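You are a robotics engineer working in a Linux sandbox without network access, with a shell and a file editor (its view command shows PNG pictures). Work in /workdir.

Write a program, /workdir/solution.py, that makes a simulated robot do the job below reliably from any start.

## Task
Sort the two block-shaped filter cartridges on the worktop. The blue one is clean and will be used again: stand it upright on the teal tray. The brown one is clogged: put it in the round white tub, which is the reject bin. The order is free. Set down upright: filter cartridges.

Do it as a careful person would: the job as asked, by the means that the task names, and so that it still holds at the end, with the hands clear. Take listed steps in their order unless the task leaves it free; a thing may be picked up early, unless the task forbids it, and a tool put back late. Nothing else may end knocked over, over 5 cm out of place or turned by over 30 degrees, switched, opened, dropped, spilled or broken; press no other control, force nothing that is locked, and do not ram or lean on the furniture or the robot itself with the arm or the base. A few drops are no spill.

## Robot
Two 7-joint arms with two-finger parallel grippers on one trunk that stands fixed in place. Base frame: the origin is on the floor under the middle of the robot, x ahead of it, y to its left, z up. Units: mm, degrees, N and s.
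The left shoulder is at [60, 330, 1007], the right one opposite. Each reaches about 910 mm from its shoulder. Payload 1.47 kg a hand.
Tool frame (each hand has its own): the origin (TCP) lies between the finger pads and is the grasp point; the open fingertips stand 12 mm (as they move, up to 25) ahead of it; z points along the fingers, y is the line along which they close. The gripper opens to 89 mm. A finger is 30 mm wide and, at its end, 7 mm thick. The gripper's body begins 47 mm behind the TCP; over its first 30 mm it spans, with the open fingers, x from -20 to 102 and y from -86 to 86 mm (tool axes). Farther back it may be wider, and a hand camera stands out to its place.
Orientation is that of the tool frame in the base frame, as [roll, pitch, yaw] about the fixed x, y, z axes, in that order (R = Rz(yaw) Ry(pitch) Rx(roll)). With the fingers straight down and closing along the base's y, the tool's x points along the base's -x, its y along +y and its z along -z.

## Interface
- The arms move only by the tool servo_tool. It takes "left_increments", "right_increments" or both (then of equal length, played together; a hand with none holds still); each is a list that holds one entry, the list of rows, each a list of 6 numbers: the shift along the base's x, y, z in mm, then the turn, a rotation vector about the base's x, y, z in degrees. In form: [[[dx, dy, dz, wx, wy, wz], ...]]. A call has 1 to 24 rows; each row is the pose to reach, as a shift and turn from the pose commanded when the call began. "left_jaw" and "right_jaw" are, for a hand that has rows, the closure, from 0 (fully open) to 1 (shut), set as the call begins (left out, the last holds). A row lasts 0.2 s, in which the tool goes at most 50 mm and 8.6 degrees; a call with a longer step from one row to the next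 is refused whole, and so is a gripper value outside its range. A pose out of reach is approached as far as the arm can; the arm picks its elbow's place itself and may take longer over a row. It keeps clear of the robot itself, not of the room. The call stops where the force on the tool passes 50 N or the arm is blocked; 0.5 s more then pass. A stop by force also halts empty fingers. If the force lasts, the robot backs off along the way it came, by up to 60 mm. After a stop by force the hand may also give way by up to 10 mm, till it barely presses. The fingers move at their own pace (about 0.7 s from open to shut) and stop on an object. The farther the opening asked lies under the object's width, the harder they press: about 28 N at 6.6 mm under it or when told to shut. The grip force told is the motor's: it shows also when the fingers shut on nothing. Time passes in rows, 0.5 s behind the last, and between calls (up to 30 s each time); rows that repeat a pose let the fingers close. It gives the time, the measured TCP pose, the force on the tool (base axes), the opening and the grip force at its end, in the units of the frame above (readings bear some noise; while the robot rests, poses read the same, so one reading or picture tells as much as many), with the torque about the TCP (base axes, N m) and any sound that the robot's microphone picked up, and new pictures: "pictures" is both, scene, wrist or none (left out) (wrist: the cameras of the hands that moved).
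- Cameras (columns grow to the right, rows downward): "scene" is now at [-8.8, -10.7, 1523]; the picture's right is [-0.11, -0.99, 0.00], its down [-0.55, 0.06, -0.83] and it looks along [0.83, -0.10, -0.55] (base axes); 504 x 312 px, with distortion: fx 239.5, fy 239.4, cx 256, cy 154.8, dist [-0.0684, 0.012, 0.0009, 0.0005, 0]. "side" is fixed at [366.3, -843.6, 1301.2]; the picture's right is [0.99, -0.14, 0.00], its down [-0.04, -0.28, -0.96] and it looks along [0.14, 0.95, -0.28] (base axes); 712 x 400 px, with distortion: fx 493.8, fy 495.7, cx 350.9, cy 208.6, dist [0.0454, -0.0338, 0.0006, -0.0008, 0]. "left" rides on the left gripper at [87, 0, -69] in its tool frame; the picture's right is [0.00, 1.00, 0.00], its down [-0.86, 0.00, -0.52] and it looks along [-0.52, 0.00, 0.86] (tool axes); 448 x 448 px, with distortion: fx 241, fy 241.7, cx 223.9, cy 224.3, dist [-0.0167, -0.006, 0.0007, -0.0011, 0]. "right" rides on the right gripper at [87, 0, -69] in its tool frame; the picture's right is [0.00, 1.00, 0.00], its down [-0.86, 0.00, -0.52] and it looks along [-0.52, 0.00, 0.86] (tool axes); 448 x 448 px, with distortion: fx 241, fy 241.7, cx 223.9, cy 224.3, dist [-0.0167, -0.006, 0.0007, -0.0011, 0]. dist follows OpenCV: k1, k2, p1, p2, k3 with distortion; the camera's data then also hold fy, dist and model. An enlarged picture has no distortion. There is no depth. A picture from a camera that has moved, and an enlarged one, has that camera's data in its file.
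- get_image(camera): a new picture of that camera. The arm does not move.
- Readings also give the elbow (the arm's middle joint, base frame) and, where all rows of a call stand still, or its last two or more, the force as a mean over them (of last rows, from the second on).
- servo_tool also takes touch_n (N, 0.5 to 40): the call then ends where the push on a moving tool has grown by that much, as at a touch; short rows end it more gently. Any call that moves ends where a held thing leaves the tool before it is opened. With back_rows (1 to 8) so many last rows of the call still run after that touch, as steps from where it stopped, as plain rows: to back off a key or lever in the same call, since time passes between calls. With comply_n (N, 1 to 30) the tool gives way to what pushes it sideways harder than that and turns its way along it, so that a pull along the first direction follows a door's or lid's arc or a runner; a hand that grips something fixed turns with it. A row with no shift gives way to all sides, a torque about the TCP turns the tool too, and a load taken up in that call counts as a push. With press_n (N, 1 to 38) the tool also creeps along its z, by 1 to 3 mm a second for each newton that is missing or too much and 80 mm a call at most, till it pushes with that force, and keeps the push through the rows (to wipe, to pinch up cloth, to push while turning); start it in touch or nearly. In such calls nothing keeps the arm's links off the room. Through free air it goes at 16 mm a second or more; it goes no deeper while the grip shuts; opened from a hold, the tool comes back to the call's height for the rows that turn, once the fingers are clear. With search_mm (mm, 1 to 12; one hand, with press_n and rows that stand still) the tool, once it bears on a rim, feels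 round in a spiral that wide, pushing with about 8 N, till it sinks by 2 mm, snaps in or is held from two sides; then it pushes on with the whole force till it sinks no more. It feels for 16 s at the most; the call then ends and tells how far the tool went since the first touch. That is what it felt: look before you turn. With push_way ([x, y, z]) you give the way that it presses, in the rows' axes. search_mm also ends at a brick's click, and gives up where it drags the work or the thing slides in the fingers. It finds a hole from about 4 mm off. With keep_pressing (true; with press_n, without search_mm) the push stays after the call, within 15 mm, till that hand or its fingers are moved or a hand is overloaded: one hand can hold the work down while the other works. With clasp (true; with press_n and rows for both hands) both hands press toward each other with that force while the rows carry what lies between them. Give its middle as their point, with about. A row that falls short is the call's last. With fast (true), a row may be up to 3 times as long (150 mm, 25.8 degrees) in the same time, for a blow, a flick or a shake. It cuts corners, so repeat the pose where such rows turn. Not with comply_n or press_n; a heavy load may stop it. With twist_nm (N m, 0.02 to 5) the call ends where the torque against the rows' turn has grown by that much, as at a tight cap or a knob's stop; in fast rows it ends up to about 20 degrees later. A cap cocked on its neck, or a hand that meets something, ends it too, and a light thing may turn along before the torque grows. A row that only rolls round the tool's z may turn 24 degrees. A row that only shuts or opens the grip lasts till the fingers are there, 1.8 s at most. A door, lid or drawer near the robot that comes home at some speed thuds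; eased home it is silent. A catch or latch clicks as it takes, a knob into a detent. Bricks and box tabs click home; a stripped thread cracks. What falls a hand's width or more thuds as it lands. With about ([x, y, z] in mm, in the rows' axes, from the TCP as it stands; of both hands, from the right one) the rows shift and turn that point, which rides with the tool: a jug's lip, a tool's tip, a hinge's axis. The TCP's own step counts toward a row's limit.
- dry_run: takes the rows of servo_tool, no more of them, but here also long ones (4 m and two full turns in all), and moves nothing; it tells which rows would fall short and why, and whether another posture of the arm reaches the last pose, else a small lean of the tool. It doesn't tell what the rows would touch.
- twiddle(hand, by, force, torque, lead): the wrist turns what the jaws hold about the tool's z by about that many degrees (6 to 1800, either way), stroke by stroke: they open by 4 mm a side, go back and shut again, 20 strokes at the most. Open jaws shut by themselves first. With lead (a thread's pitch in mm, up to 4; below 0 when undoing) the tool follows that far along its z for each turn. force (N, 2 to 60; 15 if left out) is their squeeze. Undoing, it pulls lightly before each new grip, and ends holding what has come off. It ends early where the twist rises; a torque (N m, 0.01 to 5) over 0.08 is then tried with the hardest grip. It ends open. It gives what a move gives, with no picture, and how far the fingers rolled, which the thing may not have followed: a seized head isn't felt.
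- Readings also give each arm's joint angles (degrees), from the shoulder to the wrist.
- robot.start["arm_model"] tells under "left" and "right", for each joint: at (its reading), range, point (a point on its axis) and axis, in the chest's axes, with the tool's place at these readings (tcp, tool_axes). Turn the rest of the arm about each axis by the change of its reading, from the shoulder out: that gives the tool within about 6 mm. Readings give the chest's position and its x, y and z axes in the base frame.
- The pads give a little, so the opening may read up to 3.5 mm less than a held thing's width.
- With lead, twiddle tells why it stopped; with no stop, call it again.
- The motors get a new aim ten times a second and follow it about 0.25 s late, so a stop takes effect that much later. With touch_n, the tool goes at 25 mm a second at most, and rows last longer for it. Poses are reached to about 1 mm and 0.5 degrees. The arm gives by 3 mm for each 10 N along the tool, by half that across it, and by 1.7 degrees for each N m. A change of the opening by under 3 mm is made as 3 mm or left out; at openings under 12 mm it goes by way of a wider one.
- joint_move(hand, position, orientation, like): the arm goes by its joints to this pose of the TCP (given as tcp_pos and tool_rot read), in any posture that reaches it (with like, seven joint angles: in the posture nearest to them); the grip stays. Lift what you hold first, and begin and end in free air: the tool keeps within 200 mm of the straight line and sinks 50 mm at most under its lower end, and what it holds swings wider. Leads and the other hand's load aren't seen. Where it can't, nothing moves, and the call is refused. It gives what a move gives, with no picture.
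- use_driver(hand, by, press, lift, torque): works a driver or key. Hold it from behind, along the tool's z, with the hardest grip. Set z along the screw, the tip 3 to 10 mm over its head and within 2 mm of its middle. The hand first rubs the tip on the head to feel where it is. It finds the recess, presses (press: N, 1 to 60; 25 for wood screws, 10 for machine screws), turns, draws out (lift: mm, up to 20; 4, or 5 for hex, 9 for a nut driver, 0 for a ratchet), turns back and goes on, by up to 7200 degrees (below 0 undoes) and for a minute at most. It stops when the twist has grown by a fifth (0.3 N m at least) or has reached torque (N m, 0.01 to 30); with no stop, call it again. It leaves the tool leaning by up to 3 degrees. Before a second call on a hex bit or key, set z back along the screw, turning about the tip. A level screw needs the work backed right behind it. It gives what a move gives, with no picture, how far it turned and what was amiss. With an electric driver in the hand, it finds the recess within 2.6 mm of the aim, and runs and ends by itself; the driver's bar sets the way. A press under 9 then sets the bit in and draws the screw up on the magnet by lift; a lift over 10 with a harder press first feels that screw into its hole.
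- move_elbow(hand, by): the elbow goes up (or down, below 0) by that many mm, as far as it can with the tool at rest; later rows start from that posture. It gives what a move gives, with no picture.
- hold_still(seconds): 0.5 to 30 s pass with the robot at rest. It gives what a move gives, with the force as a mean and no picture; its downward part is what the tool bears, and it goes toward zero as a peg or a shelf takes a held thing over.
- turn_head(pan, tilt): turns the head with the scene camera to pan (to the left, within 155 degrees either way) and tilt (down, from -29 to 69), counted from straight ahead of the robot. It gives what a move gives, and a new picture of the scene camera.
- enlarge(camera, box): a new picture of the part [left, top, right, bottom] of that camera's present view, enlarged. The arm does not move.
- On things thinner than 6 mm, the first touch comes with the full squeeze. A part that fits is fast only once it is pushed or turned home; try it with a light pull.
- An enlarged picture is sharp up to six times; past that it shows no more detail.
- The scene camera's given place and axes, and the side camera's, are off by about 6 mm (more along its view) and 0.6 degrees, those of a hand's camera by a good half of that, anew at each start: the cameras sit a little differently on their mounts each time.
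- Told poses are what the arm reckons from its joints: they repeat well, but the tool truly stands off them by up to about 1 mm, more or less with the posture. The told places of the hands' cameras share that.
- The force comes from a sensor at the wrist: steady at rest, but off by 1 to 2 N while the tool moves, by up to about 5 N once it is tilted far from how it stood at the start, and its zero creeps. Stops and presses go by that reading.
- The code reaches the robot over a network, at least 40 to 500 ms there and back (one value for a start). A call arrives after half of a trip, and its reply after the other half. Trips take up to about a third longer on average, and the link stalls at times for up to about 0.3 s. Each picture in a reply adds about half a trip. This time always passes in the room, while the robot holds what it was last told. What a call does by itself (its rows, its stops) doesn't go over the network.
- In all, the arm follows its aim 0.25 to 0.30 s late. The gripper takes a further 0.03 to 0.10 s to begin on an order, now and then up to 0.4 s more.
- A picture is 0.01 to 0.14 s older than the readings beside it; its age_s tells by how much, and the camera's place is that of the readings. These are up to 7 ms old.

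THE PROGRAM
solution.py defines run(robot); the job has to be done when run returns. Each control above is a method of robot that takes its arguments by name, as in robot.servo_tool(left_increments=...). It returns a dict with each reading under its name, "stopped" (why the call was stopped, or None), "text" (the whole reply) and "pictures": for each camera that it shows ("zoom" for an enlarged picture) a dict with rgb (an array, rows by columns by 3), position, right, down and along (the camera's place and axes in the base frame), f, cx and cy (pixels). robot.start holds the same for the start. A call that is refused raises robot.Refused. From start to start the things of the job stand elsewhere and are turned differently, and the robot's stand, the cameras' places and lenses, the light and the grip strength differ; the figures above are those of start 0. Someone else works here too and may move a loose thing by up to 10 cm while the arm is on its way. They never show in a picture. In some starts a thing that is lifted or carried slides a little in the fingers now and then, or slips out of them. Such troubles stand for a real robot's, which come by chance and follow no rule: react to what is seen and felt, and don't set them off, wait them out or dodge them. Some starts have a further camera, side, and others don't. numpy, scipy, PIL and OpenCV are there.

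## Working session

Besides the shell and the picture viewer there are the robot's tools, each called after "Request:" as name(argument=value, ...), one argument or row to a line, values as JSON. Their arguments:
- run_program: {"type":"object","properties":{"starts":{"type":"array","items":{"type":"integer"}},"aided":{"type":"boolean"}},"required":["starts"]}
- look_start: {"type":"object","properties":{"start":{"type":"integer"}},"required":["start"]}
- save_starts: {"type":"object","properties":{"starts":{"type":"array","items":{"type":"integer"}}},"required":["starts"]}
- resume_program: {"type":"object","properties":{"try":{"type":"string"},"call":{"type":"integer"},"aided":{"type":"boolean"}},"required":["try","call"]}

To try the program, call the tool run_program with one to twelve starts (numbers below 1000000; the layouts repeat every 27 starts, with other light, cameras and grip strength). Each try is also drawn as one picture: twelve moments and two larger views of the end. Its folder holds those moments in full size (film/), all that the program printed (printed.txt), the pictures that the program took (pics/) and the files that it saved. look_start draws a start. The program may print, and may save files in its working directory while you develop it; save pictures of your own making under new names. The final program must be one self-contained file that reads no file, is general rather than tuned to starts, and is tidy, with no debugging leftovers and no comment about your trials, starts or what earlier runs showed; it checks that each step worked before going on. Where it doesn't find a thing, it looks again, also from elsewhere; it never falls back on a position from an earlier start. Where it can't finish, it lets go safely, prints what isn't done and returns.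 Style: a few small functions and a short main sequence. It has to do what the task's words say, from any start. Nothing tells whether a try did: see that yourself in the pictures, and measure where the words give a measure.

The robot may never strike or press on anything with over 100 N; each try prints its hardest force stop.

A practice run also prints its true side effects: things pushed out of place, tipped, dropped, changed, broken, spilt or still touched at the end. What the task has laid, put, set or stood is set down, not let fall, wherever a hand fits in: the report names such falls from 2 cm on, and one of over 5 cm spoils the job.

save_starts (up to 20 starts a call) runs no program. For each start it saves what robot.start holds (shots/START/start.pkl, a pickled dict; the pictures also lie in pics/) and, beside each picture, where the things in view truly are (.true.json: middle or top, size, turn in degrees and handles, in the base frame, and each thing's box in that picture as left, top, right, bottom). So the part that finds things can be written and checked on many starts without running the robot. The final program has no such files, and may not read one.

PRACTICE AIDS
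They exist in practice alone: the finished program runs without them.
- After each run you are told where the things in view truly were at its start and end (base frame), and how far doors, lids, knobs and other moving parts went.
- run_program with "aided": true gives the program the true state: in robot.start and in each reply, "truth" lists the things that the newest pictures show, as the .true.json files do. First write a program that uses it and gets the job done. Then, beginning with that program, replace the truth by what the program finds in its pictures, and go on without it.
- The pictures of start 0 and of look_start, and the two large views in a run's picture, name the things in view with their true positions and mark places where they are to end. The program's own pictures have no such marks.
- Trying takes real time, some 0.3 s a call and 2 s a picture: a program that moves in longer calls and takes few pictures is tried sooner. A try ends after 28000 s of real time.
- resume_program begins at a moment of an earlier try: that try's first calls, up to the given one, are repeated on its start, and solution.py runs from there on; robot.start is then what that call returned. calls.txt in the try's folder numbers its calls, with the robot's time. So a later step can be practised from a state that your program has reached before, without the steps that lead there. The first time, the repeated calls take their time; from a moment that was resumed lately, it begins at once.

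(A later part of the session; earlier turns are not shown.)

Request:
run_program(
  starts=[170,171,172],
)

```text
start 170: the program ran to its end; ended at 203 s after 144 calls; force stops 0; side effects: none; picture: runs/029_start170/film.png
truly, at the start (base frame, mm): filter cartridge middle [343.0, 483.0, 960.0], turned -143.0 degrees; meal tray middle [677.0, -171.0, 922.0], turned -92.0 degrees; clogged filter cartridge middle [511.0, 308.0, 960.0], turned -109.0 degrees; plastic tub middle [715.0, 449.0, 980.0], turned 87.0 degrees; two-handled beaker middle [601.0, 616.0, 1416.0], turned -45.0 degrees; coffee maker lid middle [42.0, 718.0, 1152.0], turned to -0.0 degrees (shut 0.0, open 88.0)
truly, at the end (base frame, mm): filter cartridge middle [674.0, -161.0, 966.0], turned -129.0 degrees; meal tray middle [677.0, -171.0, 922.0], turned -92.0 degrees; clogged filter cartridge middle [733.0, 451.0, 964.0], turned -170.0 degrees; plastic tub middle [715.0, 449.0, 980.0], turned 87.0 degrees; two-handled beaker middle [601.0, 616.0, 1416.0], turned -45.0 degrees
truly, parts that move: coffee maker lid turns from 0 (shut) to 88 (open) degrees: -0 at the start, -0 to -0 on the way, -0 at the end; toaster browning dial turns from 0 (shut) to 250 (open) degrees: 100 at the start, 100 to 100 on the way, 100 at the end; crockery cupboard cutlery drawer slides from 0 (shut) to 440 (open) mm: 0 at the start, 0 to 0 on the way, 0 at the end; toaster lever slides from 0 (shut) to 76 (open) mm: -0 at the start, -0 to -0 on the way, -0 at the end; toaster cancel button slides from 0 (shut) to 2 (open) mm: -0 at the start, -0 to -0 on the way, -0 at the end; coffee maker power switch turns from 0 (shut) to 50 (open) degrees: -0 at the start, -0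 to -0 on the way, -0 at the end
Starting over: the blue cartridge slipped out of the fingers.

start 171: the program ran to its end; ended at 169 s after 111 calls; force stops 0; side effects: none; picture: runs/029_start171/film.png
truly, at the start (base frame, mm): filter cartridge middle [398.0, 291.0, 960.0], turned -3.0 degrees; meal tray middle [642.0, -243.0, 922.0], turned -78.0 degrees; clogged filter cartridge middle [412.0, 114.0, 960.0], turned -92.0 degrees; plastic tub middle [726.0, 361.0, 980.0], turned 118.0 degrees
truly, at the end (base frame, mm): filter cartridge middle [576.0, -147.0, 966.0], turned -43.0 degrees; meal tray middle [642.0, -243.0, 922.0], turned -78.0 degrees; clogged filter cartridge middle [733.0, 363.0, 964.0], turned 3.0 degrees; plastic tub middle [726.0, 361.0, 980.0], turned 118.0 degrees; coffee maker lid middle [92.0, 668.0, 1152.0], turned to -0.0 degrees (shut 0.0, open 88.0); mug middle [290.0, 808.0, 1399.0], turned 68.0 degrees; coffee maker power switch middle [127.0, 554.0, 926.0], turned to -0.0 degrees (shut 0.0, open 50.0)
truly, parts that move: coffee maker lid turns from 0 (shut) to 88 (open) degrees: -0 at the start, -0 to -0 on the way, -0 at the end; coffee maker power switch turns from 0 (shut) to 50 (open) degrees: -0 at the start, -0 to -0 on the way, -0 at the end; toaster browning dial turns from 0 (shut) to 250 (open) degrees: 100 at the start, 100 to 100 on the way, 100 at the end; crockery cupboard cutlery drawer slides from 0 (shut) to 440 (open) mm: 0 at the start, 0 to 0 on the way, 0 at the end; toaster lever slides from 0 (shut) to 76 (open) mm: -0 at the start, -0 to -0 on the way, -0 at the end

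start 172: the program ran to its end; ended at 211 s after 136 calls; force stops 0; side effects: none; picture: runs/029_start172/film.png
truly, at the start (base frame, mm): filter cartridge middle [474.0, 365.0, 960.0], turned 89.0 degrees; meal tray middle [580.0, -107.0, 920.0], turned 56.0 degrees; clogged filter cartridge middle [346.0, 450.0, 960.0], turned 137.0 degrees; plastic tub middle [635.0, 361.0, 980.0], turned 91.0 degrees
truly, at the end (base frame, mm): filter cartridge middle [562.0, -110.0, 965.0], turned -41.0 degrees; meal tray middle [580.0, -107.0, 920.0], turned 56.0 degrees; clogged filter cartridge middle [647.0, 362.0, 964.0], turned 3.0 degrees; plastic tub middle [635.0, 361.0, 980.0], turned 91.0 degrees
truly, parts that move: toaster browning dial turns from 0 (shut) to 250 (open) degrees: 100 at the start, 100 to 100 on the way, 100 at the end; coffee maker power switch turns from 0 (shut) to 50 (open) degrees: -0 at the start, -0 to -0 on the way, -0 at the end; toaster cancel button slides from 0 (shut) to 2 (open) mm: -0 at the start, -0 to -0 on the way, -0 at the end; toaster lever slides from 0 (shut) to 76 (open) mm: -0 at the start, -0 to -0 on the way, -0 at the end; crockery cupboard cutlery drawer slides from 0 (shut) to 440 (open) mm: 0 at the start, 0 to 0 on the way, 0 at the end
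```

View /workdir/runs/028_start188/film.png

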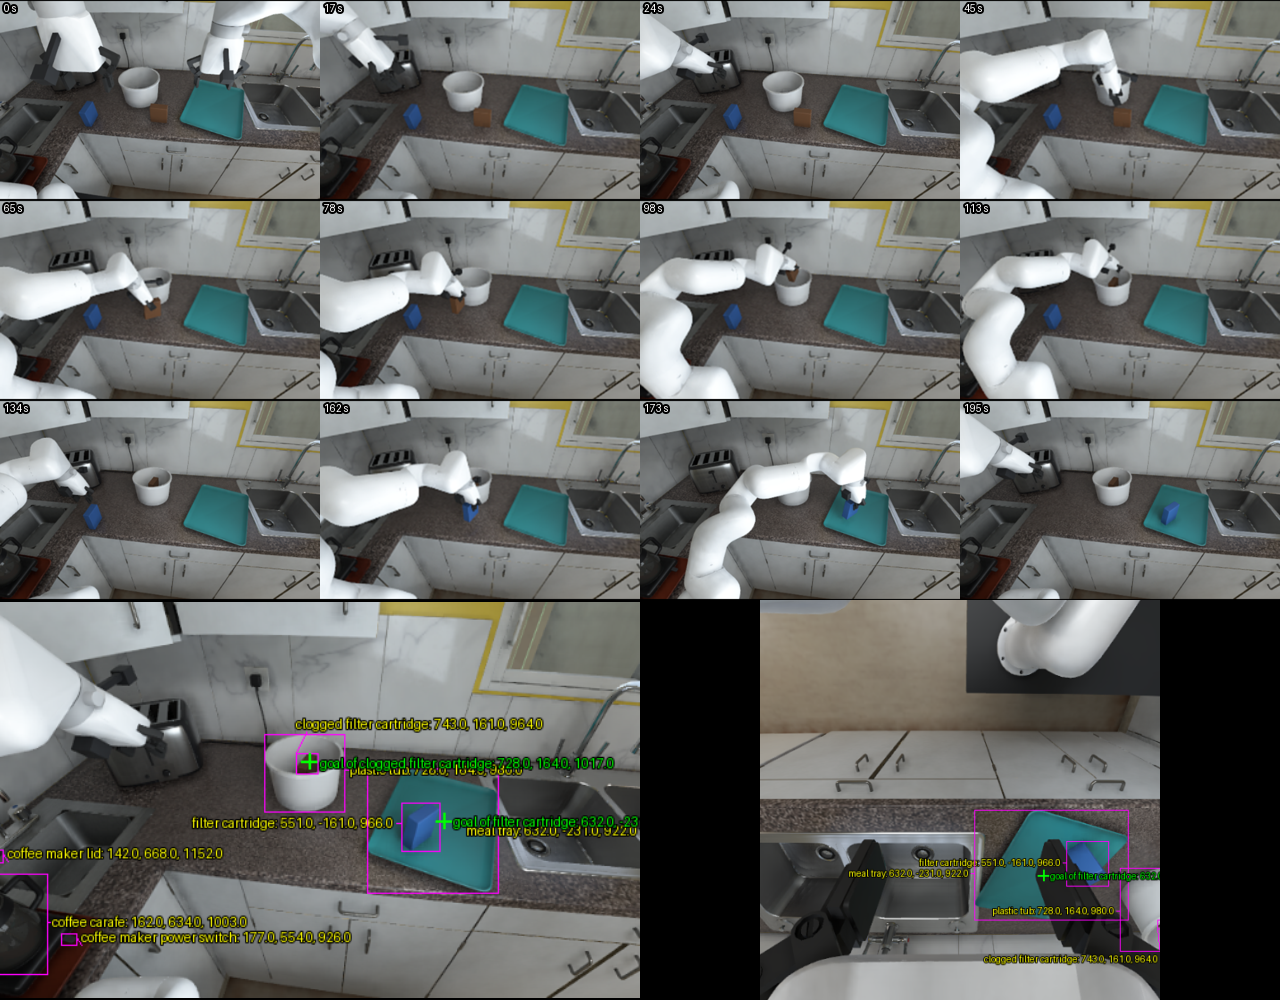

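View /workdir/runs/029_start170/film.png

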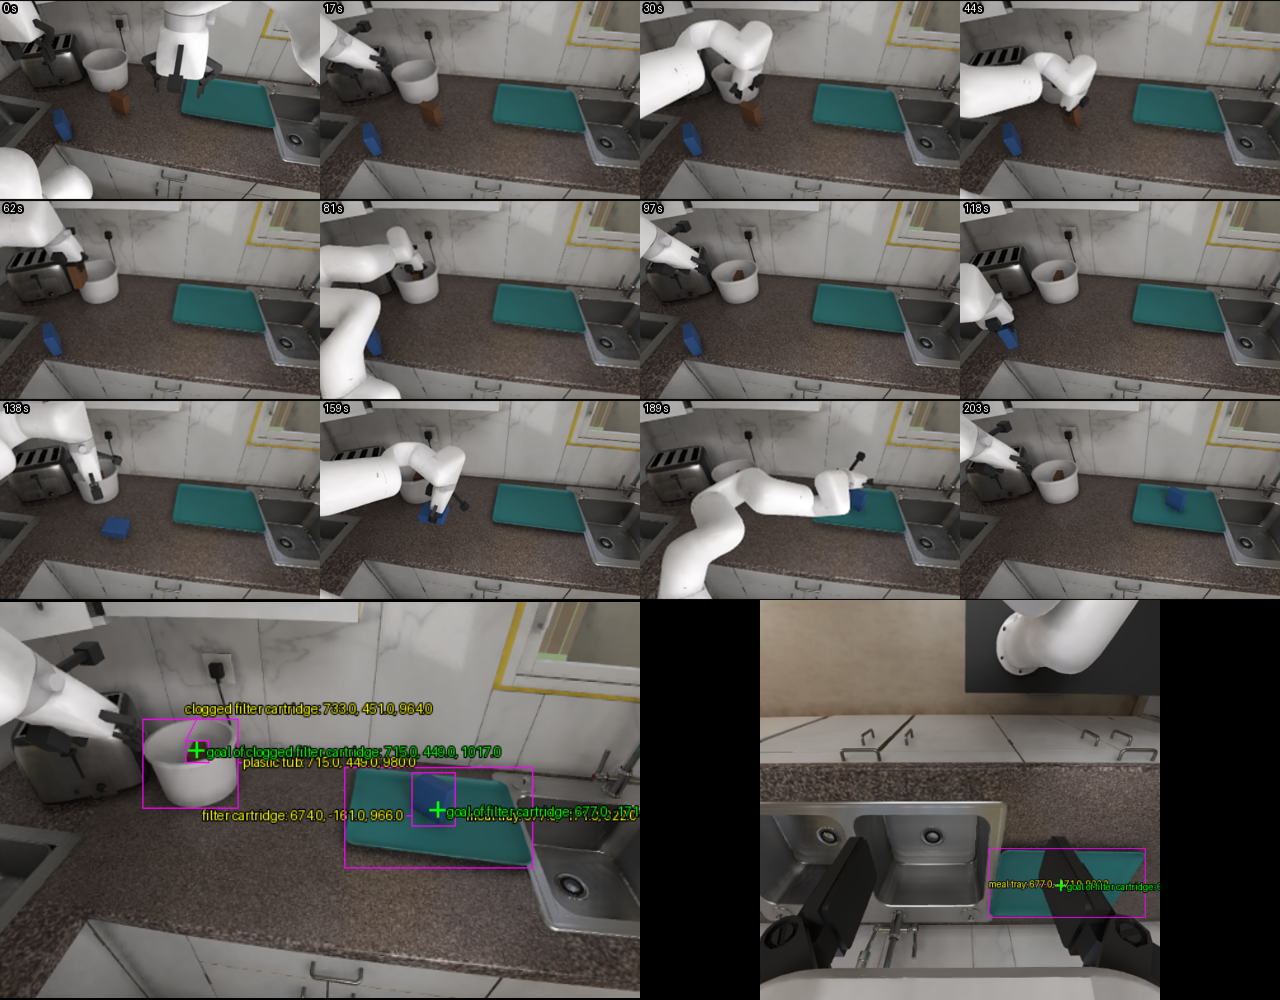

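View /workdir/runs/028_start158/film.png

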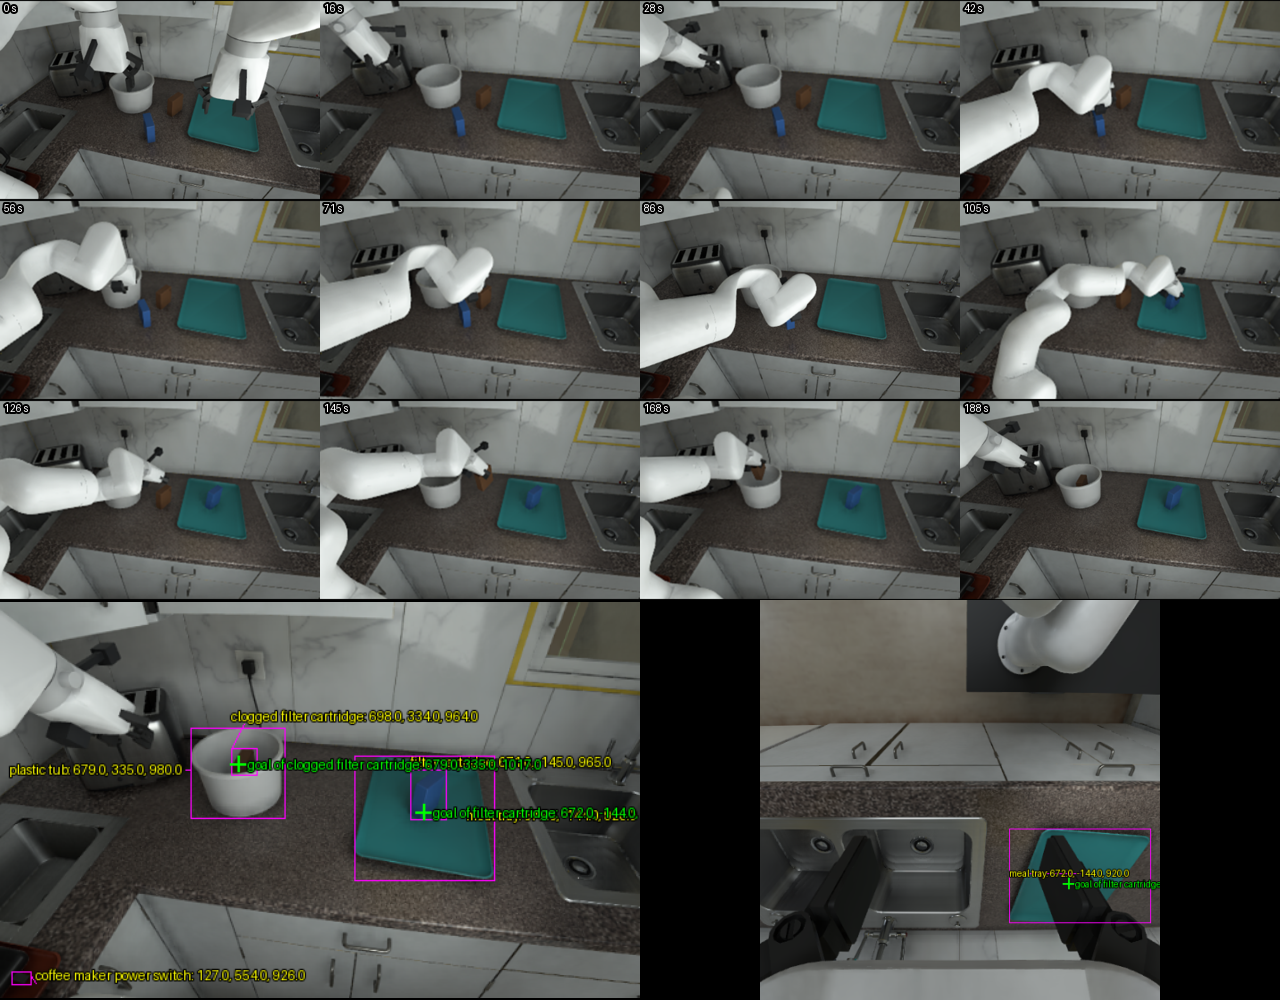

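```bash
cd /workdir; for r in runs/027_* runs/028_* runs/029_*; do cmp -s $r/solution.py solution.py || echo "differs: $r"; [ -s $r/printed.txt ] && echo "$r: $(cut -c1-90 $r/printed.txt | tr '\n' '|')"; done; ls -d runs/027_* runs/028_* runs/029_* | wc -l
```

```text
runs/027_start154: Starting over: the brown cartridge slid in the fingers and was set down for a new grip.|
runs/027_start155: Starting over: the brown cartridge slipped out of the fingers.|Starting over: the brown cartridge slid in the fingers and was set down for a new grip.|
runs/027_start157: Starting over: the brown cartridge slid in the fingers and was set down for a new grip.|
runs/028_start158: Starting over: stopped in row 6 (left hand): the held thing left the tool; the commanded p|
runs/028_start162: Starting over: the brown cartridge slid in the fingers and was set down for a new grip.|
runs/029_start170: Starting over: the blue cartridge slipped out of the fingers.|
27
```

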